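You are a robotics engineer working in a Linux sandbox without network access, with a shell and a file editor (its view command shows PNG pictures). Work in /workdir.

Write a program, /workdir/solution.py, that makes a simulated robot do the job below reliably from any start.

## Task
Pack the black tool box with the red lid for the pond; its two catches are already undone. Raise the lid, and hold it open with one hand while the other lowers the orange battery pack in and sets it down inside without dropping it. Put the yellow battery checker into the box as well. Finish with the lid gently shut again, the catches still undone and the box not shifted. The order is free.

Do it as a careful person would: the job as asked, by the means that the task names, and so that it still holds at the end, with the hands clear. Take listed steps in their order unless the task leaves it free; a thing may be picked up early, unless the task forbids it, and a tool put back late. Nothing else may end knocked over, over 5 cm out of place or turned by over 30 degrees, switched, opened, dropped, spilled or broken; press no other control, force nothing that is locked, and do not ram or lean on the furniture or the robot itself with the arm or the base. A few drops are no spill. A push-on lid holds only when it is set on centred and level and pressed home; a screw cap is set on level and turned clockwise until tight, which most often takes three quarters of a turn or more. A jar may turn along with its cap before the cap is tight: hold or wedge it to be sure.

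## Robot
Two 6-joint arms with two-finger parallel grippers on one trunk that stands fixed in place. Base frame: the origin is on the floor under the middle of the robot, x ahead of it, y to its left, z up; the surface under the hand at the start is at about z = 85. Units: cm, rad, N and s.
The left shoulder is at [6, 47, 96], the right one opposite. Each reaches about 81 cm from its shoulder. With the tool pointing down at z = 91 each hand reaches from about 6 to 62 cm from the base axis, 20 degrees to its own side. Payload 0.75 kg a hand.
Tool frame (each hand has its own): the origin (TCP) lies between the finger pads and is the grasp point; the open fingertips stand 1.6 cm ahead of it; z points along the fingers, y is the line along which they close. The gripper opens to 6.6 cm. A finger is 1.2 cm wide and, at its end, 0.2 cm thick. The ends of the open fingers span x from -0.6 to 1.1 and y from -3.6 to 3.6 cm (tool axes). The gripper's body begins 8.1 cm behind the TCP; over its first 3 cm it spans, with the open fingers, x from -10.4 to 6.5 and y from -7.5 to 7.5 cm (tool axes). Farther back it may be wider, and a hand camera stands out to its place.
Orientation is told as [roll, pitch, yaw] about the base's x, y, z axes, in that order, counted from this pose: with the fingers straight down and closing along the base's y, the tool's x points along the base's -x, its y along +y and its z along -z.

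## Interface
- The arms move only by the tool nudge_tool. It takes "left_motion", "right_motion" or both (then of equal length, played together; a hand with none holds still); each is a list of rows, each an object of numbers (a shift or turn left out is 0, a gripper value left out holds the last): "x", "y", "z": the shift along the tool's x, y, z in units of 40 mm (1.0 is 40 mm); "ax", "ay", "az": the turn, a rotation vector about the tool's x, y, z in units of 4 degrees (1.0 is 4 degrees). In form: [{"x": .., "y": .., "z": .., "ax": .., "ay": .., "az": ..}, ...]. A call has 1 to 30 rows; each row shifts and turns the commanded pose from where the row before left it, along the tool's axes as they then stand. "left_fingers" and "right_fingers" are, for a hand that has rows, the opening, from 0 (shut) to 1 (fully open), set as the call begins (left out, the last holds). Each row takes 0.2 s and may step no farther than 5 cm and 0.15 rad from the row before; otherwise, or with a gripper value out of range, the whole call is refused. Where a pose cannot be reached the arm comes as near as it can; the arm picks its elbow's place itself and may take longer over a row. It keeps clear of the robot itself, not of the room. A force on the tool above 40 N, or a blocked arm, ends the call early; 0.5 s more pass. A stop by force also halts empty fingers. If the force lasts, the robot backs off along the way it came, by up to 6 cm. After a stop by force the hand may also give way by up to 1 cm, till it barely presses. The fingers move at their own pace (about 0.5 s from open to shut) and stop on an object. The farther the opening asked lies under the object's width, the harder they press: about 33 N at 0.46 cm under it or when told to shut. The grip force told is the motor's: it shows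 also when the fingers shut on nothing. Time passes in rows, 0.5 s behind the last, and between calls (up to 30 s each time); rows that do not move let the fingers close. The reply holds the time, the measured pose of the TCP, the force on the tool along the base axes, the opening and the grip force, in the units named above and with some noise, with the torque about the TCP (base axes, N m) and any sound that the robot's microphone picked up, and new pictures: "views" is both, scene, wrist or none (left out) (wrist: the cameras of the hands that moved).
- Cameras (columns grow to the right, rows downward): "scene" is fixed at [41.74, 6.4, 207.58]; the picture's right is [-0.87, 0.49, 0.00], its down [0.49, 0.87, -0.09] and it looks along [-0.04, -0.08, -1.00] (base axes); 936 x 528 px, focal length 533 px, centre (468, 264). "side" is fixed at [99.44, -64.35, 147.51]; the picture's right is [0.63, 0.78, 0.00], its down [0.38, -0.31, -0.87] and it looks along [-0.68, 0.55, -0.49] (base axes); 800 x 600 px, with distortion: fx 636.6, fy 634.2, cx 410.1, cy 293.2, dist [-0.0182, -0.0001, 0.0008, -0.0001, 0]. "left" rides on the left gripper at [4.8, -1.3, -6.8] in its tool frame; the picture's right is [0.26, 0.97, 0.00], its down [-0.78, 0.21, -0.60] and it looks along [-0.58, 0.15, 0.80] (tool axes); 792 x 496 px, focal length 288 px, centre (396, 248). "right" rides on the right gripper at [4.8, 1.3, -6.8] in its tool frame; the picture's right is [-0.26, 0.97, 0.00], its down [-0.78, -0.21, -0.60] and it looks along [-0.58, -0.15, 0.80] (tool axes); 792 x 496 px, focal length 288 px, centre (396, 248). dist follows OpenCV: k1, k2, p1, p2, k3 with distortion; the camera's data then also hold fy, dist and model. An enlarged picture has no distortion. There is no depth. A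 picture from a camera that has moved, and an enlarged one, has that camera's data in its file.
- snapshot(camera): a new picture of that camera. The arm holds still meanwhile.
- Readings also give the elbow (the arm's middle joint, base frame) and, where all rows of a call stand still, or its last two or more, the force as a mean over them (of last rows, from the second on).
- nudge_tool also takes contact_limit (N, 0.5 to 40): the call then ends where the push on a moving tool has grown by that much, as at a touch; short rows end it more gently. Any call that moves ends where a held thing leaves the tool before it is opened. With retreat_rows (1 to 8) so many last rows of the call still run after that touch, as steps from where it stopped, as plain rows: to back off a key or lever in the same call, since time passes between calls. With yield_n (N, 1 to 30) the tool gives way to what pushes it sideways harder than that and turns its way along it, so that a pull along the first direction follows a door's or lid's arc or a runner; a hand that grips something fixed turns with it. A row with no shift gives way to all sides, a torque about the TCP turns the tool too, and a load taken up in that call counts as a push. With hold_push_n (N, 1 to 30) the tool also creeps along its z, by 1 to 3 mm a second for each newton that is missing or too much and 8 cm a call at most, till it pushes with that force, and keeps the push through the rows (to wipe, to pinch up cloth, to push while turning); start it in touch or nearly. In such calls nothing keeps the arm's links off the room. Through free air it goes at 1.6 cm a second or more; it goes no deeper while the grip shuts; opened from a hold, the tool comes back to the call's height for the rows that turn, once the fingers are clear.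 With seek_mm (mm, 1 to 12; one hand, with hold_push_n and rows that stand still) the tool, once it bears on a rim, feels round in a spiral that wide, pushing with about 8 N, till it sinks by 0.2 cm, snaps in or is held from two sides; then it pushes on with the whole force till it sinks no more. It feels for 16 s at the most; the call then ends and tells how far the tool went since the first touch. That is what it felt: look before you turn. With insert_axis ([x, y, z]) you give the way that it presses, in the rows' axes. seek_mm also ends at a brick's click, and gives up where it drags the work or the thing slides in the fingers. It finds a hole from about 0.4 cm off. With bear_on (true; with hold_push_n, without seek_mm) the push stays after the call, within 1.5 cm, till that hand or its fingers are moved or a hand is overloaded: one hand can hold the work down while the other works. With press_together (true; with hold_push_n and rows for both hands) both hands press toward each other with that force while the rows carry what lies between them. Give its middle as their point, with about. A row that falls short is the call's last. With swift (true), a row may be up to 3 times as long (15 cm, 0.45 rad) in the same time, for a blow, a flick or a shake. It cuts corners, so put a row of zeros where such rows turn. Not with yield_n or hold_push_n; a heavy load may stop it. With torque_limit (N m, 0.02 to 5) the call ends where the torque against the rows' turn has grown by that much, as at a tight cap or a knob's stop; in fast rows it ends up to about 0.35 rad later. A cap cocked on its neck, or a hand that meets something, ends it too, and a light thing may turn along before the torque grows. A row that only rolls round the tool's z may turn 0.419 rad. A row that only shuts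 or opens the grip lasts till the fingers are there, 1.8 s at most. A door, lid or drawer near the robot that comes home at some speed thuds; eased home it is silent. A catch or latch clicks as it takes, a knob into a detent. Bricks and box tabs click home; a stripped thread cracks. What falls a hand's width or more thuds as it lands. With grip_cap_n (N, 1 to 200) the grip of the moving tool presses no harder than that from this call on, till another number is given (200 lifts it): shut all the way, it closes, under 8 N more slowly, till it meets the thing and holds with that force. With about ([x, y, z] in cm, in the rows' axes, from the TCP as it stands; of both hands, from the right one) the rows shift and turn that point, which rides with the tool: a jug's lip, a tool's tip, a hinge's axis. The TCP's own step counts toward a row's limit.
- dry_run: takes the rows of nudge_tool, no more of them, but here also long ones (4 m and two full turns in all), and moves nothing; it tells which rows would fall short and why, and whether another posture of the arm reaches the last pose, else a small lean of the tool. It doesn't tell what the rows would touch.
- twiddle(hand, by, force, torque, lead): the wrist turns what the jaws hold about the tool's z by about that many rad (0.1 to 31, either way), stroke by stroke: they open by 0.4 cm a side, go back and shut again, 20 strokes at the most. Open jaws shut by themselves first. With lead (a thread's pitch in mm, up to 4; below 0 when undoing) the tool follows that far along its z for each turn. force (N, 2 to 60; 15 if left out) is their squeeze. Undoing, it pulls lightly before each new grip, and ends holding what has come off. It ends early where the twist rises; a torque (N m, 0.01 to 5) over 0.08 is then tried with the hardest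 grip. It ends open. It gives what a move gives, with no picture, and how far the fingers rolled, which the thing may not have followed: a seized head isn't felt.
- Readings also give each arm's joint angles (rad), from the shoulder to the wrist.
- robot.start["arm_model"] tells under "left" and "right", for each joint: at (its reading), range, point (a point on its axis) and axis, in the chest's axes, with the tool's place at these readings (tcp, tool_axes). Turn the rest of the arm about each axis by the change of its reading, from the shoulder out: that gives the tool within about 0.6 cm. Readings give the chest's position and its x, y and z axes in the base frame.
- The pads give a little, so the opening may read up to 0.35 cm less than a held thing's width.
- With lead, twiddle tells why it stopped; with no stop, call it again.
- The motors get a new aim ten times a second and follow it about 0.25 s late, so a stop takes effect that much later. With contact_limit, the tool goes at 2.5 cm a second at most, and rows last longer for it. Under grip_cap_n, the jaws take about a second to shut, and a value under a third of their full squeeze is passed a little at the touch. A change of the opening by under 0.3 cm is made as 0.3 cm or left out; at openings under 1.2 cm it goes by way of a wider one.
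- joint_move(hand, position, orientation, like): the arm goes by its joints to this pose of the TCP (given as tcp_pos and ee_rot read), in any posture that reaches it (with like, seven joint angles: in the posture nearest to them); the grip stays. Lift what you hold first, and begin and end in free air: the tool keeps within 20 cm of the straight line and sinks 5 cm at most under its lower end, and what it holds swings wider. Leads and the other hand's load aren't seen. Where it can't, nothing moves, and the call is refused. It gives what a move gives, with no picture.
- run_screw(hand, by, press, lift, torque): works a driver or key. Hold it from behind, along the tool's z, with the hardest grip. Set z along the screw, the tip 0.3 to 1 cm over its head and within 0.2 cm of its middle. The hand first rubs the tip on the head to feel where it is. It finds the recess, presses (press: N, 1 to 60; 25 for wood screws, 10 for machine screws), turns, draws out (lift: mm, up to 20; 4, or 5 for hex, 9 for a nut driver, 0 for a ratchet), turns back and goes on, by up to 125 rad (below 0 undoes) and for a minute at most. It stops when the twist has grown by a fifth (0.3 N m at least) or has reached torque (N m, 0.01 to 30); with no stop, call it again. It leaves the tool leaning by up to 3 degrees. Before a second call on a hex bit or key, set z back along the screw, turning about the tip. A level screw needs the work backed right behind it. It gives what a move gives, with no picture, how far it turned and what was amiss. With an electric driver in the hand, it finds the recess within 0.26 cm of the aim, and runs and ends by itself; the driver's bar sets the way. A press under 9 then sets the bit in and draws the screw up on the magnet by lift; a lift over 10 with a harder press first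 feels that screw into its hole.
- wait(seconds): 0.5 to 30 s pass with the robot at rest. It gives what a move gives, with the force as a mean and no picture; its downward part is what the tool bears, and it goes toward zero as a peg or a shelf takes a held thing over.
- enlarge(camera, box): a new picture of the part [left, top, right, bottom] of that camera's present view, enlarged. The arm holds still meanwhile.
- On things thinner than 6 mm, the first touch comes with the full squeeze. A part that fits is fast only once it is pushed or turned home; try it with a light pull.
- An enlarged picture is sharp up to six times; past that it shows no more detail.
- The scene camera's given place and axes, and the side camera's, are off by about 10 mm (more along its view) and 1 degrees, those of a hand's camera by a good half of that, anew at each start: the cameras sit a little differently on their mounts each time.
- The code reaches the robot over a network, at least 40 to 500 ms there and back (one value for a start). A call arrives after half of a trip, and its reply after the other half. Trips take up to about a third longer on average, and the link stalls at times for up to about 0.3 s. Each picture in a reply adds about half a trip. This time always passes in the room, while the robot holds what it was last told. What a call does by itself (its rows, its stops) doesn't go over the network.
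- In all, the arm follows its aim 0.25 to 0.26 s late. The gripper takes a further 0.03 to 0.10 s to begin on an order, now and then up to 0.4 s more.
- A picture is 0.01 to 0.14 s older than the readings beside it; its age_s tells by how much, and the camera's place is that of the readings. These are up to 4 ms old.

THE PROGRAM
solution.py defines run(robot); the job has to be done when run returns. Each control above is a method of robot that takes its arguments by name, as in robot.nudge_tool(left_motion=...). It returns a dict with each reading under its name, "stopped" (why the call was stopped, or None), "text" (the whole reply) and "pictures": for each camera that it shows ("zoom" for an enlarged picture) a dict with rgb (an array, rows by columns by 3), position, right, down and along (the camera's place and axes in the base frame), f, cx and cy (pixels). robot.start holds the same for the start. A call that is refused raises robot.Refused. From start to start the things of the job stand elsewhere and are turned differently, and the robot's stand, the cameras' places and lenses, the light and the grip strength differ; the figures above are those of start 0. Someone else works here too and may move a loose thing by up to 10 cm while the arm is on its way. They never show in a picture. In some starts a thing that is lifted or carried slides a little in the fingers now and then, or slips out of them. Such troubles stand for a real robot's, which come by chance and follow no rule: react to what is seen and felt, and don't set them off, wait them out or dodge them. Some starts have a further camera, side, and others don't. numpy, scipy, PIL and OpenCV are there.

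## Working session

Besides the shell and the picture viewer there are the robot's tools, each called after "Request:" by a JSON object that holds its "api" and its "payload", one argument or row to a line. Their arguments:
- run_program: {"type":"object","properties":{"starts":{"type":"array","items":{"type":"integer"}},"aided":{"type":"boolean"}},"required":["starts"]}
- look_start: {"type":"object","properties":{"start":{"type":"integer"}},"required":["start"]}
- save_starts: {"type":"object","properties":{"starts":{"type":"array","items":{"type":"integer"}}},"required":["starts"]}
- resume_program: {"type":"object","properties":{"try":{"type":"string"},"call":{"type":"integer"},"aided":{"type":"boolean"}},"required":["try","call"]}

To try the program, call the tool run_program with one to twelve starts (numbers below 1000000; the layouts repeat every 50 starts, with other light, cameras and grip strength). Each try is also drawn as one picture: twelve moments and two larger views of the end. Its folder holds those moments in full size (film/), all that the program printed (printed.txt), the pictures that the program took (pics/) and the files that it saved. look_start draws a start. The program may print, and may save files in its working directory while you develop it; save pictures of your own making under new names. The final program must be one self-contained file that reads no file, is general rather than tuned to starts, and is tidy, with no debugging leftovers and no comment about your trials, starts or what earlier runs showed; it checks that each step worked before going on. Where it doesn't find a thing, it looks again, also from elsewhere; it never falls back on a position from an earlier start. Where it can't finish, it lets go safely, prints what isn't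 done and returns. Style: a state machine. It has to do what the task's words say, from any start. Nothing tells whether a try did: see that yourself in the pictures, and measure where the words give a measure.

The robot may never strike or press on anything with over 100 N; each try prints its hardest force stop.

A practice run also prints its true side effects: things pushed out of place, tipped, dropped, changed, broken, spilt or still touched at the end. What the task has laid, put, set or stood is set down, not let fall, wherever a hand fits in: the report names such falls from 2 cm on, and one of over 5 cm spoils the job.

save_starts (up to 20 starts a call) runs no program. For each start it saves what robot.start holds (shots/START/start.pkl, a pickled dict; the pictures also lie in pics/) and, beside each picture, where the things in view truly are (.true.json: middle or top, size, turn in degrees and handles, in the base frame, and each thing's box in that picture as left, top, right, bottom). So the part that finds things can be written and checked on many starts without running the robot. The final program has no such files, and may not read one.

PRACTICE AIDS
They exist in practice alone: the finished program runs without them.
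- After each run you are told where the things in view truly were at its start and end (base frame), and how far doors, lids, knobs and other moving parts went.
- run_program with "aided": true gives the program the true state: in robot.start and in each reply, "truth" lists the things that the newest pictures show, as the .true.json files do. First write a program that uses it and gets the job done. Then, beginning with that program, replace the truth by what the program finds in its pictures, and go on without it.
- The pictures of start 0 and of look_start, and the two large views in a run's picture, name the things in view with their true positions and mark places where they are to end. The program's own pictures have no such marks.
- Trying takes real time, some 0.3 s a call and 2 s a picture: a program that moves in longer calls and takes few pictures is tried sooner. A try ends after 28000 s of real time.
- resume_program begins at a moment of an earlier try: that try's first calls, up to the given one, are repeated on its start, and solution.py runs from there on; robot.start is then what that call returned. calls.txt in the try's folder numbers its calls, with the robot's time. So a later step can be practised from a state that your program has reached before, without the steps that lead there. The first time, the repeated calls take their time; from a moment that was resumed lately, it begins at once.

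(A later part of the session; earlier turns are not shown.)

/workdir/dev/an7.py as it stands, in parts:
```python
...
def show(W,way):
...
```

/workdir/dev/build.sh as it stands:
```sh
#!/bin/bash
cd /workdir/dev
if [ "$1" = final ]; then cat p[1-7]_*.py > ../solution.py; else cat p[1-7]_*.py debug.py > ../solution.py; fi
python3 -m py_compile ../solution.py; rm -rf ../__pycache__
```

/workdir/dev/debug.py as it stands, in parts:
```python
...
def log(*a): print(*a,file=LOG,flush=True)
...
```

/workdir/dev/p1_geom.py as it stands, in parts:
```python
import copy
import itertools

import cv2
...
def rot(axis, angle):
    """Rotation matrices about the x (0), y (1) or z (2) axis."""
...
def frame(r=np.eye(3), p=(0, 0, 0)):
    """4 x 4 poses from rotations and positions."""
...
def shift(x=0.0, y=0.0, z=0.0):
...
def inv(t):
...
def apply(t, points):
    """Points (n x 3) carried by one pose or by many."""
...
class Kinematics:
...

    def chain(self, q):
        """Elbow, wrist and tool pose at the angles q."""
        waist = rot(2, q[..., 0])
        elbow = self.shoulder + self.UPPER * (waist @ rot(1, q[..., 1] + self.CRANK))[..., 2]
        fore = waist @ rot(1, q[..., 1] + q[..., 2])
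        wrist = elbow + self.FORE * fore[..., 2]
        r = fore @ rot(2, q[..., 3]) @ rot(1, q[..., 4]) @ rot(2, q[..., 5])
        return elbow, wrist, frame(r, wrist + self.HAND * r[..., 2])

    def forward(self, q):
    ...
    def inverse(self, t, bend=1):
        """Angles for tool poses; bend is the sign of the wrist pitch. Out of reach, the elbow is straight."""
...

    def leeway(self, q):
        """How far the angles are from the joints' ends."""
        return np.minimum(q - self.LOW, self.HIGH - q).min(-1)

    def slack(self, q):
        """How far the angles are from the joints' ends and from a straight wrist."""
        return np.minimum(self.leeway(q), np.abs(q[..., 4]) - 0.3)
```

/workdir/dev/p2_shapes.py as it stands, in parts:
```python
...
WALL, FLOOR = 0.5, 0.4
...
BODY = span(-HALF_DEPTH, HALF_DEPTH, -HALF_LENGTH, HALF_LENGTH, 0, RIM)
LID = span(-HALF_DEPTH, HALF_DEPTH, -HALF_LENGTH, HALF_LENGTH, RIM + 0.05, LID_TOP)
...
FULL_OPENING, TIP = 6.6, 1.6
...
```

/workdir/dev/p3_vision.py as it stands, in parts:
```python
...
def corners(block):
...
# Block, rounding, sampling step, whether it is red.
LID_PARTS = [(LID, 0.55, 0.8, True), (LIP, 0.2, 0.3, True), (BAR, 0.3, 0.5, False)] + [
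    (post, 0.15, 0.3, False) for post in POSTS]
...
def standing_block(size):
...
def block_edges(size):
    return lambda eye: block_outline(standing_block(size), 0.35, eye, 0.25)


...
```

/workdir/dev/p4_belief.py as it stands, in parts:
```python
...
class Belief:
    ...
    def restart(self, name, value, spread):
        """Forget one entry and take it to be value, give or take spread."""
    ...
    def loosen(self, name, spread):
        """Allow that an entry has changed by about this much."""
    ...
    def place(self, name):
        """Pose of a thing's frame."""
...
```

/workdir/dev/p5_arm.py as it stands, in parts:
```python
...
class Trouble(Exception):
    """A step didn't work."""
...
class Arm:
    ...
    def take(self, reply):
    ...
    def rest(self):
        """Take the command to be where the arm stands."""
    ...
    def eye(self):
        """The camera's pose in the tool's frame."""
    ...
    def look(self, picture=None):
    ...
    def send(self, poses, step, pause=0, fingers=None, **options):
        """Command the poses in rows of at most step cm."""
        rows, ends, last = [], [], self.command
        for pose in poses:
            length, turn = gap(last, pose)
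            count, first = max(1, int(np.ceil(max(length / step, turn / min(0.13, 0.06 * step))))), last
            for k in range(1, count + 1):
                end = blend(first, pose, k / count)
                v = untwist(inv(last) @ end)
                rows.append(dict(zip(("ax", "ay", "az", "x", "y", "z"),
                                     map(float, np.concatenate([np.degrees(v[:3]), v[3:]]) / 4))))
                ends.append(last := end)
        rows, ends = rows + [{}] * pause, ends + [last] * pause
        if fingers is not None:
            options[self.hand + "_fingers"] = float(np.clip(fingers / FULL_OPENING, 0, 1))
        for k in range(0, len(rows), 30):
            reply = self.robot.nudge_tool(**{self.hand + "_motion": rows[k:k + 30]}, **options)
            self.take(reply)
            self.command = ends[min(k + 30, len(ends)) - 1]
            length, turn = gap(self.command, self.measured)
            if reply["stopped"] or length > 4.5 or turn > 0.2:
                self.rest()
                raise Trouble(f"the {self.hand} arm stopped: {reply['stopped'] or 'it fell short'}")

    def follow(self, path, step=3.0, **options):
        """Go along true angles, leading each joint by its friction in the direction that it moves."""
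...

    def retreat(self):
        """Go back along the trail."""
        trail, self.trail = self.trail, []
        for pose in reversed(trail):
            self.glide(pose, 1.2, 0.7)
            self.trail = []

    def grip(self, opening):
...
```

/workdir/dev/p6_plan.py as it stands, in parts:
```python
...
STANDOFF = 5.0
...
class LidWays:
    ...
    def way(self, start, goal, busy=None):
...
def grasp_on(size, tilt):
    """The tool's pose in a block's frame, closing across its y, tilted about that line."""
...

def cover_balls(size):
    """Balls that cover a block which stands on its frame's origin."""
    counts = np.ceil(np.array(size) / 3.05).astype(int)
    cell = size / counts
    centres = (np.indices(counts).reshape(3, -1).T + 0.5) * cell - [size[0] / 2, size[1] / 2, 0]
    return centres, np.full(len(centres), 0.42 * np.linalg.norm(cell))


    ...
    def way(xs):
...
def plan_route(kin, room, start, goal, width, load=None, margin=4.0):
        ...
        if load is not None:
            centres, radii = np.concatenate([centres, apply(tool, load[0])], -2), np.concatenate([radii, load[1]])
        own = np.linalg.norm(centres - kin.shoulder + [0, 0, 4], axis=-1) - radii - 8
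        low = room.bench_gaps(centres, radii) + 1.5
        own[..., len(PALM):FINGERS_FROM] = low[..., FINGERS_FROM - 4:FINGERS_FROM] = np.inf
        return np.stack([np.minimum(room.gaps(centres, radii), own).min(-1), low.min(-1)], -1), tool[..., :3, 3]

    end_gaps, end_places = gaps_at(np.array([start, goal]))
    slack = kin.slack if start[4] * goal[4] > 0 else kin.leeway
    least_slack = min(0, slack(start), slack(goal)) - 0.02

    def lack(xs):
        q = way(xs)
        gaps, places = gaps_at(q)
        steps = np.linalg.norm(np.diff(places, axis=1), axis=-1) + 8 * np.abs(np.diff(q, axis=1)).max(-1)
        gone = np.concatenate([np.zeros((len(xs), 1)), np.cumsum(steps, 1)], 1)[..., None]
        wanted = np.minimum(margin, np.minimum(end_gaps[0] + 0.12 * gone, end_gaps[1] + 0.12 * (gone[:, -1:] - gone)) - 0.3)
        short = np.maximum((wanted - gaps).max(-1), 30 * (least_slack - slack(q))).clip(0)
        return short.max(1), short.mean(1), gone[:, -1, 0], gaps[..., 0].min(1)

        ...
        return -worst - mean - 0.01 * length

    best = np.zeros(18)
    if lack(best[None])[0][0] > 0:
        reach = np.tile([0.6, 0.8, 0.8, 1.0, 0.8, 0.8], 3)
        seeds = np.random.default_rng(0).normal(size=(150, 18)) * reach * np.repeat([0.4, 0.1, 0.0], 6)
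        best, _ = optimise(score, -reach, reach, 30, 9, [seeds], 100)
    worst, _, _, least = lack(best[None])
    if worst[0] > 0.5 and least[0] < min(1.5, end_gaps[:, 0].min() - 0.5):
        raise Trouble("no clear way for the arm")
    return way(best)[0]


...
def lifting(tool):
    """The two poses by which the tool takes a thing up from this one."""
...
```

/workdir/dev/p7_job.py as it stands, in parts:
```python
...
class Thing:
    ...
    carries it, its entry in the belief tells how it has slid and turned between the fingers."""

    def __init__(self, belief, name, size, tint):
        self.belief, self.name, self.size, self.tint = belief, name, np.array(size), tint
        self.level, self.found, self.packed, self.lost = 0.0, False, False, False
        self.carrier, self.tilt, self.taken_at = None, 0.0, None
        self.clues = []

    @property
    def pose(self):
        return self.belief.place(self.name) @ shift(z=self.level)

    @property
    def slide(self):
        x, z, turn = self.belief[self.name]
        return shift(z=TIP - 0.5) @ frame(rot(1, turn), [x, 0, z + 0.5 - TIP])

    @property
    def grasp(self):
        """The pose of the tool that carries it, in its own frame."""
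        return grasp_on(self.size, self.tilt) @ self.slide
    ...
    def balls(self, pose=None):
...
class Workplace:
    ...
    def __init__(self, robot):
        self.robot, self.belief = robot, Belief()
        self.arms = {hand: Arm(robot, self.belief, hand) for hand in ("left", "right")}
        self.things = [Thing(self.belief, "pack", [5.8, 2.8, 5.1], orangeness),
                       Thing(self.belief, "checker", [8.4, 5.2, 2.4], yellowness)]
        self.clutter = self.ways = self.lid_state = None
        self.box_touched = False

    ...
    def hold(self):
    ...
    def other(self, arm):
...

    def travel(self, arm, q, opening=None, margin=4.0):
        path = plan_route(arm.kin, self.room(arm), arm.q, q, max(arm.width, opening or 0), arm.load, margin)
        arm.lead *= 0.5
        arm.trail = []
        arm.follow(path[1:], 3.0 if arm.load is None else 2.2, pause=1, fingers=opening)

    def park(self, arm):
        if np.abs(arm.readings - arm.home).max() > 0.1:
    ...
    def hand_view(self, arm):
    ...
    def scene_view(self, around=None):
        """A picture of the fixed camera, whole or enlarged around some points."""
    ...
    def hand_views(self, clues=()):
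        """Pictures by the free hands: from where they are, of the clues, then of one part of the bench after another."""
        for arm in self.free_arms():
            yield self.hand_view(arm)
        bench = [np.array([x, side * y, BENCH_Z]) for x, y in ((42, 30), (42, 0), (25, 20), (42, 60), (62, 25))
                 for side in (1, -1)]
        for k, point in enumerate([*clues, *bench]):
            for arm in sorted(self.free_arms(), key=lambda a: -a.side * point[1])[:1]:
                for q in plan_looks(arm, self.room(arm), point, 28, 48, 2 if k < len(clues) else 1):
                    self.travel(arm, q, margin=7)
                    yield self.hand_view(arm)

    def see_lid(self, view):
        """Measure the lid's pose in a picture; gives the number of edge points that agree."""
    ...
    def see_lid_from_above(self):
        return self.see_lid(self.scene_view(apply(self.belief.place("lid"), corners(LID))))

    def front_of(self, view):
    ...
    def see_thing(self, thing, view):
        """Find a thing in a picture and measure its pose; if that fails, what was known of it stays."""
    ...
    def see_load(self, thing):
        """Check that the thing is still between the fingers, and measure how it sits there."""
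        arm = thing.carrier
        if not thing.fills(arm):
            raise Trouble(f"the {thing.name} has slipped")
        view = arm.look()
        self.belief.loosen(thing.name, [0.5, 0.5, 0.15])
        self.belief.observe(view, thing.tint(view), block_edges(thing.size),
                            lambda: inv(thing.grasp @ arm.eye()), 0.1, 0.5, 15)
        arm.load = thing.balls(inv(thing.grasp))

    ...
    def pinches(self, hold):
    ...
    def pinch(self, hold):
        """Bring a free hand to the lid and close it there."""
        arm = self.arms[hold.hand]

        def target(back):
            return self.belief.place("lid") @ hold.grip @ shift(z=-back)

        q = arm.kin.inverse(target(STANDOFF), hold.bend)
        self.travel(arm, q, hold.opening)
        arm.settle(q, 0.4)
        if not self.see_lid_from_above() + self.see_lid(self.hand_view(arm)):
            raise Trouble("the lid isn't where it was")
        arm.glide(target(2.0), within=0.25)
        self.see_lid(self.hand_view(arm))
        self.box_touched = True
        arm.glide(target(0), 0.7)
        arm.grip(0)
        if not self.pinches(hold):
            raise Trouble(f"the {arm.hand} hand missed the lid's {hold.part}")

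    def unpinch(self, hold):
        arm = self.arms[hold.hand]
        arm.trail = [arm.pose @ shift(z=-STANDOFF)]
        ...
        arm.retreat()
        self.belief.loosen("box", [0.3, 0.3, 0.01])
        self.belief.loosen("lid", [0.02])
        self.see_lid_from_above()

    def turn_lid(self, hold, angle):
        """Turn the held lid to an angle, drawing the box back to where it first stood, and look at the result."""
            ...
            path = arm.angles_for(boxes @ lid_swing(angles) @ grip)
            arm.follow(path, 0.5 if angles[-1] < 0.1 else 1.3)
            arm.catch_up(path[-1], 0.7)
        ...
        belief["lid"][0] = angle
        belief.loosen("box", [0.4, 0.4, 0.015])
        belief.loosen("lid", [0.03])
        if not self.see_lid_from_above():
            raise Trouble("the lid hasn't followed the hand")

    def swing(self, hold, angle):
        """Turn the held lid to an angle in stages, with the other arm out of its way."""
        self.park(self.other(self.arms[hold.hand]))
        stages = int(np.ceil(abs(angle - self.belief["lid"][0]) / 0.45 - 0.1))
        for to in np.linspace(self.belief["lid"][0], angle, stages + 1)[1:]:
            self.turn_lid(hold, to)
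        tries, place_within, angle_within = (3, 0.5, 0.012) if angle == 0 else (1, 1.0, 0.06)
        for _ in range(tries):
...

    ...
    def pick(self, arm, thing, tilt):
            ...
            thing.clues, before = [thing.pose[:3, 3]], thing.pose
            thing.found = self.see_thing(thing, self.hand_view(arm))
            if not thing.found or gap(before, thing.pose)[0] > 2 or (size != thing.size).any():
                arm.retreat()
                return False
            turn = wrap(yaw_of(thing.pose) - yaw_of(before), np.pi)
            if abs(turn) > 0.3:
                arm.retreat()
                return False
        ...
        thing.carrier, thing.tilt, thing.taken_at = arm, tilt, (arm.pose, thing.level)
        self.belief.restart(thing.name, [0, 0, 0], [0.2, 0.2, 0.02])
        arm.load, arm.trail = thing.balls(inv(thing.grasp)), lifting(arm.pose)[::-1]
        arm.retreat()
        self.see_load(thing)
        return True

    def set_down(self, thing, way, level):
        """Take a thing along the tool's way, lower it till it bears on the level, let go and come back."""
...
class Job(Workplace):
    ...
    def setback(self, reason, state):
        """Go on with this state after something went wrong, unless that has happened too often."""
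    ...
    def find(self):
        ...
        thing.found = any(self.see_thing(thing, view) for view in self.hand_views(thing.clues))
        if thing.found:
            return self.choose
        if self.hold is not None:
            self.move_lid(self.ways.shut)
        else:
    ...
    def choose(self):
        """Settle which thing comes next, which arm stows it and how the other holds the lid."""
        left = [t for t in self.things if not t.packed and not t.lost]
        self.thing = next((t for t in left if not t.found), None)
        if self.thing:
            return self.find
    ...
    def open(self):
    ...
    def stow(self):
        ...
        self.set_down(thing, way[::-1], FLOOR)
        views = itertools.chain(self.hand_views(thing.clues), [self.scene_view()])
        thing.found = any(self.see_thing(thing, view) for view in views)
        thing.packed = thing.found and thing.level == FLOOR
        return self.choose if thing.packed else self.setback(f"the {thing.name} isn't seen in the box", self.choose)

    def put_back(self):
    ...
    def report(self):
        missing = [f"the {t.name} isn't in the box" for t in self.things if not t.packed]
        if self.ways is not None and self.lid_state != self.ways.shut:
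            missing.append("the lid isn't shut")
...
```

```bash
cd /workdir/dev; python3 - <<'E'
def edit(f,*pairs):
    s=open(f).read()
    for a,b in pairs:
        assert a in s,(f,a)
        s=s.replace(a,b)
    open(f,'w').write(s)
edit('p3_vision.py',("standing_block(size), 0.35,","standing_block(size), 0.45,"),("(LID, 0.55, 0.8, True)","(LID, 0.65, 0.8, True)"))
edit('p1_geom.py',('''    def leeway(self, q):
        """How far the angles are from the joints' ends."""
        return np.minimum(q - self.LOW, self.HIGH - q).min(-1)

''',''),("np.minimum(self.leeway(q), np.abs","np.minimum(np.minimum(q - self.LOW, self.HIGH - q).min(-1), np.abs"),
('''    def chain(''','''    def to_readings(self, q):
        return np.insert(q * self.signs, 2, 0).tolist()

    def chain('''))
edit('p5_arm.py',('''    def retreat(self''','''    def flip_wrist(self):
        """Bend the wrist the other way, which only a move by the joints can do."""
        q = self.readings * [1, 1, 1, 1, -1, 1]
        pose = self.kin.forward(q)
        turn = Rotation.from_matrix(pose[:3, :3] @ np.diag([-1, 1, -1])).as_euler("xyz")
        self.take(self.robot.joint_move(hand=self.hand, position=pose[:3, 3].tolist(), orientation=turn.tolist(),
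                                        like=self.kin.to_readings(q)))
        self.rest()
        if self.readings[4] * q[4] < 0:
            raise Trouble(f"the {self.hand} wrist didn't turn over")

    def retreat(self'''),
('''raise Trouble(f"the {self.hand} arm stopped: {reply['stopped'] or 'it fell short'}")''','''raise Trouble(reply["stopped"] or f"the {self.hand} arm fell short")'''))
edit('p6_plan.py',('''    slack = kin.slack if start[4] * goal[4] > 0 else kin.leeway
    least_slack = min(0, slack(start), slack(goal)) - 0.02
''','''    least_slack = min(0, kin.slack(start), kin.slack(goal)) - 0.02
'''),("least_slack - slack(q)","least_slack - kin.slack(q)"),
("    if worst[0] > 0.5 and least[0] < min(1.5, end_gaps[:, 0].min() - 0.5):","    if end_gaps[1, 0] < -1 or (worst[0] > 0.5 and least[0] < min(1.5, end_gaps[:, 0].min() - 0.5)):"))
edit('p7_job.py',
("[8.4, 5.2, 2.4]","[8.2, 5.2, 2.2]"),
('''        self.carrier, self.tilt, self.taken_at = None, 0.0, None
''','''        self.carrier = self.tilt = self.seat = self.taken_at = None
'''),
('''    @property
    def slide(self):
        x, z, turn = self.belief[self.name]
        return shift(z=TIP - 0.5) @ frame(rot(1, turn), [x, 0, z + 0.5 - TIP])
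''','''    @property
    def slide(self):
        """How it has moved between the fingers since they closed on it."""
        return sliding(*self.belief[self.name] - self.seat)
'''),
('''                            lambda: inv(thing.grasp @ arm.eye()), 0.1, 0.5, 15)''','''                            lambda: inv(grasp @ sliding(*self.belief[thing.name]) @ arm.eye()), 0.1, 0.5, 15)'''),
('''        view = arm.look()
        self.belief.loosen(thing.name, [0.5, 0.5, 0.15])''','''        view, grasp = arm.look(), grasp_on(thing.size, thing.tilt)
        self.belief.loosen(thing.name, [0.5, 0.5, 0.15])'''),
('''        self.hand_view(arm)
        arm.grip(0)
''','''        arm.grip(0)
'''),
('''        self.belief.restart(thing.name, [0, 0, 0], [0.2, 0.2, 0.02])
        arm.load, arm.trail = thing.balls(inv(thing.grasp)), lifting(arm.pose)[::-1]
        arm.retreat()
''','''        thing.seat = np.zeros(3)
        self.belief.restart(thing.name, thing.seat, [0.1, 0.1, 0.01])
        self.see_load(thing)
        thing.seat = self.belief[thing.name] * [0, 1, 1]
        arm.trail = lifting(arm.pose)[::-1]
        arm.retreat()
'''),
('''    def travel(self, arm, q, opening=None, margin=4.0):
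''','''    def travel(self, arm, q, opening=None, margin=4.0):
        """Go to true angles by a clear way; a wrist that has to turn over does so high above the bench."""
        if q[4] * arm.q[4] < 0:
            rolls = q if q[4] < 0 else arm.q
            self.travel(arm, np.array([*arm.home[:3], rolls[3], np.copysign(0.45, arm.q[4]), rolls[5]]), opening)
            arm.flip_wrist()
'''),
('''        q = arm.kin.inverse(target(STANDOFF), hold.bend)
''','''        if self.hold is None:
            self.park(self.other(arm))
        q = arm.kin.inverse(target(STANDOFF), hold.bend)
'''),
('''        return self.see_lid(self.scene_view(apply(self.belief.place("lid"), corners(LID))))
''','''        return (self.see_lid(self.scene_view(apply(self.belief.place("lid"), corners(LID))))
                or self.see_lid(self.scene_view()))

    def see_lid_anew(self):
        """Look at the lid when it may have moved a little."""
        self.belief.loosen("box", [0.4, 0.4, 0.015])
        self.belief.loosen("lid", [0.03])
        return self.see_lid_from_above()
'''),
('''        self.belief.loosen("box", [0.3, 0.3, 0.01])
        self.belief.loosen("lid", [0.02])
        self.see_lid_from_above()
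''','''        self.see_lid_anew()
'''),
('''        belief.loosen("box", [0.4, 0.4, 0.015])
        belief.loosen("lid", [0.03])
        if not self.see_lid_from_above():
''','''        if not self.see_lid_anew():
'''),
('''        self.belief.loosen("box", [0.3, 0.3, 0.01])
        if not self.see_lid_from_above():
''','''        if not self.see_lid_anew():
'''),
("arm.follow(path, 0.5 if angles[-1] < 0.1 else 1.3)","arm.follow(path, 0.08 if angle == 0 else 0.5 if angles[-1] < 0.2 else 1.3)"),
('''        """Turn the held lid to an angle in stages, with the other arm out of its way."""
        self.park(self.other(self.arms[hold.hand]))
        stages = int(np.ceil(abs(angle - self.belief["lid"][0]) / 0.45 - 0.1))
        for to in np.linspace(self.belief["lid"][0], angle, stages + 1)[1:]:
            self.turn_lid(hold, to)
''','''        """Turn the held lid to an angle in stages, with the other arm out of its way; the last bit to shut it is eased."""
        self.park(self.other(self.arms[hold.hand]))
        first, last = self.belief["lid"][0], max(angle, 0.11)
        for to in np.linspace(first, last, int(np.ceil(abs(last - first) / 0.45 - 0.1)) + 1)[1:]:
            self.turn_lid(hold, to)
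        if angle == 0:
            self.turn_lid(hold, 0)
'''),
('''        if thing.found:
            return self.choose
''','''        if thing.found:
            thing.packed &= thing.level == FLOOR
            return self.choose
'''),
('''        left = [t for t in self.things if not t.packed and not t.lost]
        self.thing = next((t for t in left if not t.found), None)
''','''        left = [t for t in self.things if not t.packed and not t.lost]
        self.thing = next((t for t in self.things if not t.found and not t.lost), None)
'''),
('''        self.see_load(thing)
        if not self.pinches(self.hold):
            raise Trouble("the lid slipped away")
''','''        if not self.pinches(self.hold) or not self.see_lid_anew():
            raise Trouble("the lid isn't held open")
'''),
('''        views = itertools.chain(self.hand_views(thing.clues), [self.scene_view()])
        thing.found = any(self.see_thing(thing, view) for view in views)
        thing.packed = thing.found and thing.level == FLOOR
        return self.choose if thing.packed else self.setback(f"the {thing.name} isn't seen in the box", self.choose)
''','''        thing.found = self.see_thing(thing, self.hand_view(arm))
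        if not thing.found:
            self.park(arm)
            thing.found = self.see_thing(thing, self.scene_view(apply(self.belief.place("box"), corners(BODY))))
        thing.packed = thing.level == FLOOR
        return self.choose
'''),
("for t in self.things if not t.packed]\n        if self.ways","for t in self.things if not (t.packed and t.found)]\n        if self.ways"),
)
edit('p6_plan.py',('''def cover_balls(size''','''def sliding(x, z, turn):
    """A move of the tool against what it holds, within the plane of the pads."""
    return shift(z=TIP - 0.5) @ frame(rot(1, turn), [x, 0, z + 0.5 - TIP])


def cover_balls(size'''))
edit('p1_geom.py',("import itertools\n",""))
E
./build.sh
cat > show.sh <<'E'
#!/bin/bash
# usage: show.sh rundir [grep pattern]
grep -v '^      fit.*True' /workdir/runs/$1/log.txt | grep -v 'stow plan' | sed 's/\[lid/L/; s/shift/s/g; s/ foot.* L / L /' | grep -E "${2:-.}" | cut -c1-165
E
chmod +x show.sh
```

```text
(no output)
```

Request:
{"api": "run_program", "payload": {
  "starts": [9,17,2,18],
  "aided": true
}}

```text
start 9: the program ran to its end; ended at 379 s after 211 calls; force stops 0; side effects: none; picture: runs/011_start9/film.png
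truly, at the start (base frame, cm): tool box lid middle [43.1, -3.9, 101.7], turned to -0.0 degrees (shut 0.0, open 105.0); radio battery pack middle [45.9, -26.4, 87.5], turned 47.0 degrees; tool box middle [43.1, -4.1, 91.1], turned 6.0 degrees; battery checker middle [35.9, 36.5, 86.5], turned -43.0 degrees; vice jaw middle [28.0, -62.0, 92.0], slid to 0.0 (shut 0.0, open 8.0); vice screw bar middle [20.5, -62.0, 89.6], turned to 0.0 degrees (shut 0.0, open 200.0); left tool box catch middle [33.2, -17.5, 93.7], turned to 100.0 degrees (shut 0.0, open 100.0); brass nut middle [60.2, -49.6, 86.6], turned 2.0 degrees; tray power lead middle [61.2, 30.5, 92.1], turned to 0.0 degrees (shut 0.0, open -25.0); steel parts dish middle [60.0, -53.0, 87.1], turned -90.0 degrees; rudder servo wheel middle [65.8, 34.3, 95.4], turned to 0.0 degrees (shut 0.0, open 45.0); hull end cap middle [58.5, 60.0, 85.8], turned -90.0 degrees; brass nut middle [62.2, -50.0, 86.6], turned -90.0 degrees; deck hatch plate middle [60.0, -36.0, 85.3], turned -90.0 degrees; rudder push rod middle [69.6, 48.4, 95.9], slid to -0.0 (shut 0.0, open 0.7); brass nut middle [63.4, -51.8, 86.6], turned -67.0 degrees
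truly, at the end (base frame, cm): tool box lid middle [42.9, -4.0, 101.7], turned to -0.0 degrees (shut 0.0, open 105.0); radio battery pack middle [42.1, -3.5, 87.9], turned 58.0 degrees; tool box middle [43.0, -4.2, 91.1], turned 6.0 degrees; battery checker middle [31.5, -5.1, 86.9], turned 129.0 degrees; vice jaw middle [28.0, -62.0, 92.0], slid to 0.0 (shut 0.0, open 8.0); vice screw bar middle [20.5, -62.0, 89.6], turned to 0.0 degrees (shut 0.0, open 200.0); left tool box catch middle [33.0, -17.6, 93.7], turned to 100.0 degrees (shut 0.0, open 100.0); tray power lead middle [61.2, 30.5, 92.1], turned to 0.0 degrees (shut 0.0, open -25.0); rudder servo wheel middle [65.8, 34.3, 95.4], turned to 0.0 degrees (shut 0.0, open 45.0); brass nut middle [60.2, -49.6, 86.6], turned 2.0 degrees; hull end cap middle [58.5, 60.0, 85.8], turned -90.0 degrees; steel parts dish middle [60.0, -53.0, 87.1], turned -90.0 degrees; rudder push rod middle [69.6, 48.4, 95.9], slid to -0.0 (shut 0.0, open 0.7); plane servo wheel middle [68.2, 35.7, 95.3], turned to -0.0 degrees (shut 0.0, open 45.0); brass nut middle [62.2, -50.0, 86.6], turned -90.0 degrees; deck hatch plate middle [60.0, -36.0, 85.3], turned -90.0 degrees
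truly, parts that move: tool box lid turns from 0 (shut) to 105 (open) degrees: -0 at the start, -0 to 74.7 on the way, -0 at the end; vice jaw slides from 0 (shut) to 80 (open) mm: 0 at the start, 0 to 0 on the way, 0 at the end; vice screw bar turns from 0 (shut) to 200 (open) degrees: 0 at the start, 0 to 0 on the way, 0 at the end; left tool box catch turns from 0 (shut) to 100 (open) degrees: 100 at the start, 100 to 100 on the way, 100 at the end; tray power lead turns from 0 (shut) to -25 (open) degrees: 0 at the start, 0 to 0 on the way, 0 at the end; rudder servo wheel turns from 0 (shut) to 45 (open) degrees: 0 at the start, 0 to 0 on the way, 0 at the end; rudder push rod slides from 0 (shut) to 7 (open) mm: -0 at the start, -0 to -0 on the way, -0 at the end; plane servo wheel turns from 0 (shut) to 45 (open) degrees: -0 at the start, -0 to -0 on the way, -0 at the end
Setback: the checker isn't where it was
Setback: the left arm fell short
Setback: the left arm fell short
Setback: the left arm fell short
The box is packed and shut.

start 17: the program ran to its end; ended at 419 s after 226 calls; force stops 0; side effects: none; picture: runs/011_start17/film.png
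truly, at the start (base frame, cm): tool box lid middle [42.0, -0.7, 101.7], turned to -0.0 degrees (shut 0.0, open 105.0); radio battery pack middle [43.3, -30.8, 87.5], turned -84.0 degrees; tool box middle [42.0, -0.9, 91.1], turned 2.0 degrees; battery checker middle [44.4, 30.5, 86.5], turned 174.0 degrees; vice jaw middle [28.0, -62.0, 92.0], slid to 0.0 (shut 0.0, open 8.0); vice screw bar middle [20.5, -62.0, 89.6], turned to 0.0 degrees (shut 0.0, open 200.0); left tool box catch middle [31.2, -13.6, 93.7], turned to 100.0 degrees (shut 0.0, open 100.0); brass nut middle [60.2, -49.6, 86.6], turned 2.0 degrees; steel parts dish middle [60.0, -53.0, 87.1], turned -90.0 degrees; tray power lead middle [61.2, 30.5, 92.1], turned to 0.0 degrees (shut 0.0, open -25.0); rudder servo wheel middle [65.8, 34.3, 95.4], turned to 0.0 degrees (shut 0.0, open 45.0); hull end cap middle [58.5, 60.0, 85.8], turned -90.0 degrees; deck hatch plate middle [60.0, -36.0, 85.3], turned -90.0 degrees; rudder push rod middle [69.6, 48.4, 95.9], slid to -0.0 (shut 0.0, open 0.7); brass nut middle [63.4, -51.8, 86.6], turned -67.0 degrees; brass nut middle [63.0, -54.1, 86.6], turned -21.0 degrees
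truly, at the end (base frame, cm): tool box lid middle [42.1, -0.5, 101.7], turned to -0.0 degrees (shut 0.0, open 105.0); radio battery pack middle [45.1, 1.5, 87.9], turned -126.0 degrees; tool box middle [42.1, -0.7, 91.1], turned 2.0 degrees; battery checker middle [35.2, 2.1, 86.9], turned 56.0 degrees; vice jaw middle [28.0, -62.0, 92.0], slid to 0.0 (shut 0.0, open 8.0); vice screw bar middle [20.5, -62.0, 89.6], turned to 0.0 degrees (shut 0.0, open 200.0); left tool box catch middle [31.4, -13.5, 93.7], turned to 100.0 degrees (shut 0.0, open 100.0); brass nut middle [60.2, -49.6, 86.6], turned 2.0 degrees; tray power lead middle [61.2, 30.5, 92.1], turned to 0.0 degrees (shut 0.0, open -25.0); steel parts dish middle [60.0, -53.0, 87.1], turned -90.0 degrees; hull end cap middle [58.5, 60.0, 85.8], turned -90.0 degrees; rudder servo wheel middle [65.8, 34.3, 95.4], turned to 0.0 degrees (shut 0.0, open 45.0); rudder push rod middle [69.6, 48.4, 95.9], slid to -0.0 (shut 0.0, open 0.7)
truly, parts that move: tool box lid turns from 0 (shut) to 105 (open) degrees: -0 at the start, -0 to 77.5 on the way, -0 at the end; vice jaw slides from 0 (shut) to 80 (open) mm: 0 at the start, 0 to 0 on the way, 0 at the end; vice screw bar turns from 0 (shut) to 200 (open) degrees: 0 at the start, 0 to 0 on the way, 0 at the end; left tool box catch turns from 0 (shut) to 100 (open) degrees: 100 at the start, 100 to 100 on the way, 100 at the end; tray power lead turns from 0 (shut) to -25 (open) degrees: 0 at the start, 0 to 0 on the way, 0 at the end; rudder servo wheel turns from 0 (shut) to 45 (open) degrees: 0 at the start, 0 to 0 on the way, 0 at the end; rudder push rod slides from 0 (shut) to 7 (open) mm: -0 at the start, -0 to -0 on the way, -0 at the end; right tool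 box catch turns from 0 (shut) to 100 (open) degrees: 100 at the start, 100 to 100 on the way, 100 at the end
Setback: the checker isn't where it was
The box is packed and shut.

start 2: the program ran to its end; ended at 374 s after 210 calls; force stops 0; side effects: none; picture: runs/011_start2/film.png
truly, at the start (base frame, cm): tool box lid middle [43.0, -7.8, 101.7], turned to -0.0 degrees (shut 0.0, open 105.0); radio battery pack middle [42.4, -43.0, 87.5], turned 57.0 degrees; tool box middle [42.8, -7.8, 91.1], turned -91.0 degrees; battery checker middle [39.5, 34.1, 86.5], turned -117.0 degrees; vice jaw middle [23.0, -72.0, 92.0], slid to 0.0 (shut 0.0, open 8.0); right tool box catch middle [30.3, -18.8, 93.7], turned to 100.0 degrees (shut 0.0, open 100.0); hull end cap middle [53.5, 50.0, 85.8], turned -90.0 degrees; vice screw bar middle [15.5, -72.0, 89.6], turned to 0.0 degrees (shut 0.0, open 200.0); deck hatch plate middle [55.0, -46.0, 85.3], turned -90.0 degrees; brass nut middle [55.2, -59.6, 86.6], turned 2.0 degrees; rudder push rod middle [64.6, 38.4, 95.9], slid to -0.0 (shut 0.0, open 0.7); steel parts dish middle [55.0, -63.0, 87.1], turned -90.0 degrees; brass nut middle [57.2, -60.0, 86.6], turned -90.0 degrees; port drive shaft middle [65.2, 44.6, 92.8], turned to -0.0 degrees (shut 0.0, open 360.0); brass nut middle [58.4, -61.8, 86.6], turned -67.0 degrees; rudder servo wheel middle [60.8, 24.3, 95.4], turned to 0.0 degrees (shut 0.0, open 45.0)
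truly, at the end (base frame, cm): tool box lid middle [43.0, -7.9, 101.7], turned to -0.0 degrees (shut 0.0, open 105.0); radio battery pack middle [46.1, -17.3, 87.9], turned -34.0 degrees; tool box middle [42.8, -7.9, 91.1], turned -92.0 degrees; battery checker middle [45.9, -0.9, 86.9], turned 139.0 degrees; vice jaw middle [23.0, -72.0, 92.0], slid to 0.0 (shut 0.0, open 8.0); right tool box catch middle [30.0, -18.7, 93.7], turned to 100.0 degrees (shut 0.0, open 100.0); hull end cap middle [53.5, 50.0, 85.8], turned -90.0 degrees; vice screw bar middle [15.5, -72.0, 89.6], turned to 0.0 degrees (shut 0.0, open 200.0); deck hatch plate middle [55.0, -46.0, 85.3], turned -90.0 degrees; brass nut middle [55.2, -59.6, 86.6], turned 2.0 degrees; rudder push rod middle [64.6, 38.4, 95.9], slid to -0.0 (shut 0.0, open 0.7); steel parts dish middle [55.0, -63.0, 87.1], turned -90.0 degrees; brass nut middle [57.2, -60.0, 86.6], turned -90.0 degrees; port drive shaft middle [65.2, 44.6, 92.8], turned to -0.0 degrees (shut 0.0, open 360.0); rudder servo wheel middle [60.8, 24.3, 95.4], turned to 0.0 degrees (shut 0.0, open 45.0); brass nut middle [58.4, -61.8, 86.6], turned -67.0 degrees
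truly, parts that move: tool box lid turns from 0 (shut) to 105 (open) degrees: -0 at the start, -0 to 81 on the way, -0 at the end; vice jaw slides from 0 (shut) to 80 (open) mm: 0 at the start, 0 to 0 on the way, 0 at the end; right tool box catch turns from 0 (shut) to 100 (open) degrees: 100 at the start, 100 to 100 on the way, 100 at the end; vice screw bar turns from 0 (shut) to 200 (open) degrees: 0 at the start, 0 to 0 on the way, 0 at the end; rudder push rod slides from 0 (shut) to 7 (open) mm: -0 at the start, -0 to -0 on the way, -0 at the end; port drive shaft turns from 0 (shut) to 360 (open) degrees: -0 at the start, -0 to -0 on the way, -0 at the end; rudder servo wheel turns from 0 (shut) to 45 (open) degrees: 0 at the start, 0 to 0 on the way, 0 at the end; left tool box catch turns from 0 (shut) to 100 (open) degrees: 100 at the start, 100 to 100 on the way, 100 at the end
The box is packed and shut.

start 18: the program ran to its end; ended at 434 s after 219 calls; force stops 0; side effects: none; picture: runs/011_start18/film.png
truly, at the start (base frame, cm): tool box lid middle [42.7, -12.4, 101.7], turned to -0.0 degrees (shut 0.0, open 105.0); radio battery pack middle [34.5, -43.1, 87.5], turned -39.0 degrees; tool box middle [42.5, -12.4, 91.1], turned -95.0 degrees; battery checker middle [34.9, 23.0, 86.5], turned 169.0 degrees; right tool box catch middle [29.2, -22.4, 93.7], turned to 100.0 degrees (shut 0.0, open 100.0); vice jaw middle [23.0, -72.0, 92.0], slid to 0.0 (shut 0.0, open 8.0); hull end cap middle [53.5, 50.0, 85.8], turned -90.0 degrees; vice screw bar middle [15.5, -72.0, 89.6], turned to 0.0 degrees (shut 0.0, open 200.0); deck hatch plate middle [55.0, -46.0, 85.3], turned -90.0 degrees; brass nut middle [55.2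, -59.6, 86.6], turned 2.0 degrees; rudder push rod middle [64.6, 38.4, 95.9], slid to -0.0 (shut 0.0, open 0.7); steel parts dish middle [55.0, -63.0, 87.1], turned -90.0 degrees; brass nut middle [57.2, -60.0, 86.6], turned -90.0 degrees; port drive shaft middle [65.2, 44.6, 92.8], turned to -0.0 degrees (shut 0.0, open 360.0); brass nut middle [58.4, -61.8, 86.6], turned -67.0 degrees; rudder servo wheel middle [60.8, 24.3, 95.4], turned to 0.0 degrees (shut 0.0, open 45.0)
truly, at the end (base frame, cm): tool box lid middle [42.9, -12.4, 101.7], turned to -0.0 degrees (shut 0.0, open 105.0); radio battery pack middle [45.2, -18.3, 87.9], turned -152.0 degrees; tool box middle [42.7, -12.4, 91.1], turned -95.0 degrees; battery checker middle [46.8, -5.1, 86.9], turned -53.0 degrees; right tool box catch middle [29.4, -22.4, 93.7], turned to 100.0 degrees (shut 0.0, open 100.0); vice jaw middle [23.0, -72.0, 92.0], slid to 0.0 (shut 0.0, open 8.0); hull end cap middle [53.5, 50.0, 85.8], turned -90.0 degrees; vice screw bar middle [15.5, -72.0, 89.6], turned to 0.0 degrees (shut 0.0, open 200.0); deck hatch plate middle [55.0, -46.0, 85.3], turned -90.0 degrees; brass nut middle [55.2, -59.6, 86.6], turned 2.0 degrees; rudder push rod middle [64.6, 38.4, 95.9], slid to -0.0 (shut 0.0, open 0.7); steel parts dish middle [55.0, -63.0, 87.1], turned -90.0 degrees; brass nut middle [57.2, -60.0, 86.6], turned -90.0 degrees; port drive shaft middle [65.2, 44.6, 92.8], turned to -0.0 degrees (shut 0.0, open 360.0); brass nut middle [58.4, -61.8, 86.6], turned -67.0 degrees; rudder servo wheel middle [60.8, 24.3, 95.4], turned to 0.0 degrees (shut 0.0, open 45.0)
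truly, parts that move: tool box lid turns from 0 (shut) to 105 (open) degrees: -0 at the start, -0 to 91.7 on the way, -0 at the end; right tool box catch turns from 0 (shut) to 100 (open) degrees: 100 at the start, 100 to 100 on the way, 100 at the end; vice jaw slides from 0 (shut) to 80 (open) mm: 0 at the start, 0 to 0 on the way, 0 at the end; vice screw bar turns from 0 (shut) to 200 (open) degrees: 0 at the start, 0 to 0 on the way, 0 at the end; rudder push rod slides from 0 (shut) to 7 (open) mm: -0 at the start, -0 to -0 on the way, -0 at the end; port drive shaft turns from 0 (shut) to 360 (open) degrees: -0 at the start, -0 to -0 on the way, -0 at the end; rudder servo wheel turns from 0 (shut) to 45 (open) degrees: 0 at the start, 0 to 0 on the way, 0 at the end; left tool box catch turns from 0 (shut) to 100 (open) degrees: 100 at the start, 100 to 100 on the way, 100 at the end
The box is packed and shut.
```

```bash
cd /workdir; ls; ls dev; wc -l dev/p*.py solution.py; cat dev/show.sh; ls -d 0* 2>/dev/null
```

```text
dev
pics
runs
shots
solution.py
start0
a.jpg
an1.py
an10.py
an2.py
an3.py
an4.py
an5.py
an6.py
an7.py
an8.py
an9.py
build.sh
c1.py
c10.py
c2.py
c3.py
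c4.py
c5.py
c6.py
c7.py
c8.py
c9.py
cams.pkl
collect.py
debug.py
exp1.py
exp2.py
exp_common.py
fit0.py
fr.py
lib.py
m0.jpg
m16.jpg
m24.jpg
m32.jpg
m8.jpg
mont.py
p1_geom.py
p2_shapes.py
p3_vision.py
p4_belief.py
p5_arm.py
p6_plan.py
p7_job.py
show.sh
stub.py
util.py
views.pkl
   134 dev/p1_geom.py
    56 dev/p2_shapes.py
   331 dev/p3_vision.py
    79 dev/p4_belief.py
   147 dev/p5_arm.py
   362 dev/p6_plan.py
   617 dev/p7_job.py
  1820 solution.py
  3546 total
#!/bin/bash
# usage: show.sh rundir [grep pattern]
grep -v '^      fit.*True' /workdir/runs/$1/log.txt | grep -v 'stow plan' | sed 's/\[lid/L/; s/shift/s/g; s/ foot.* L / L /' | grep -E "${2:-.}" | cut -c1-165
```

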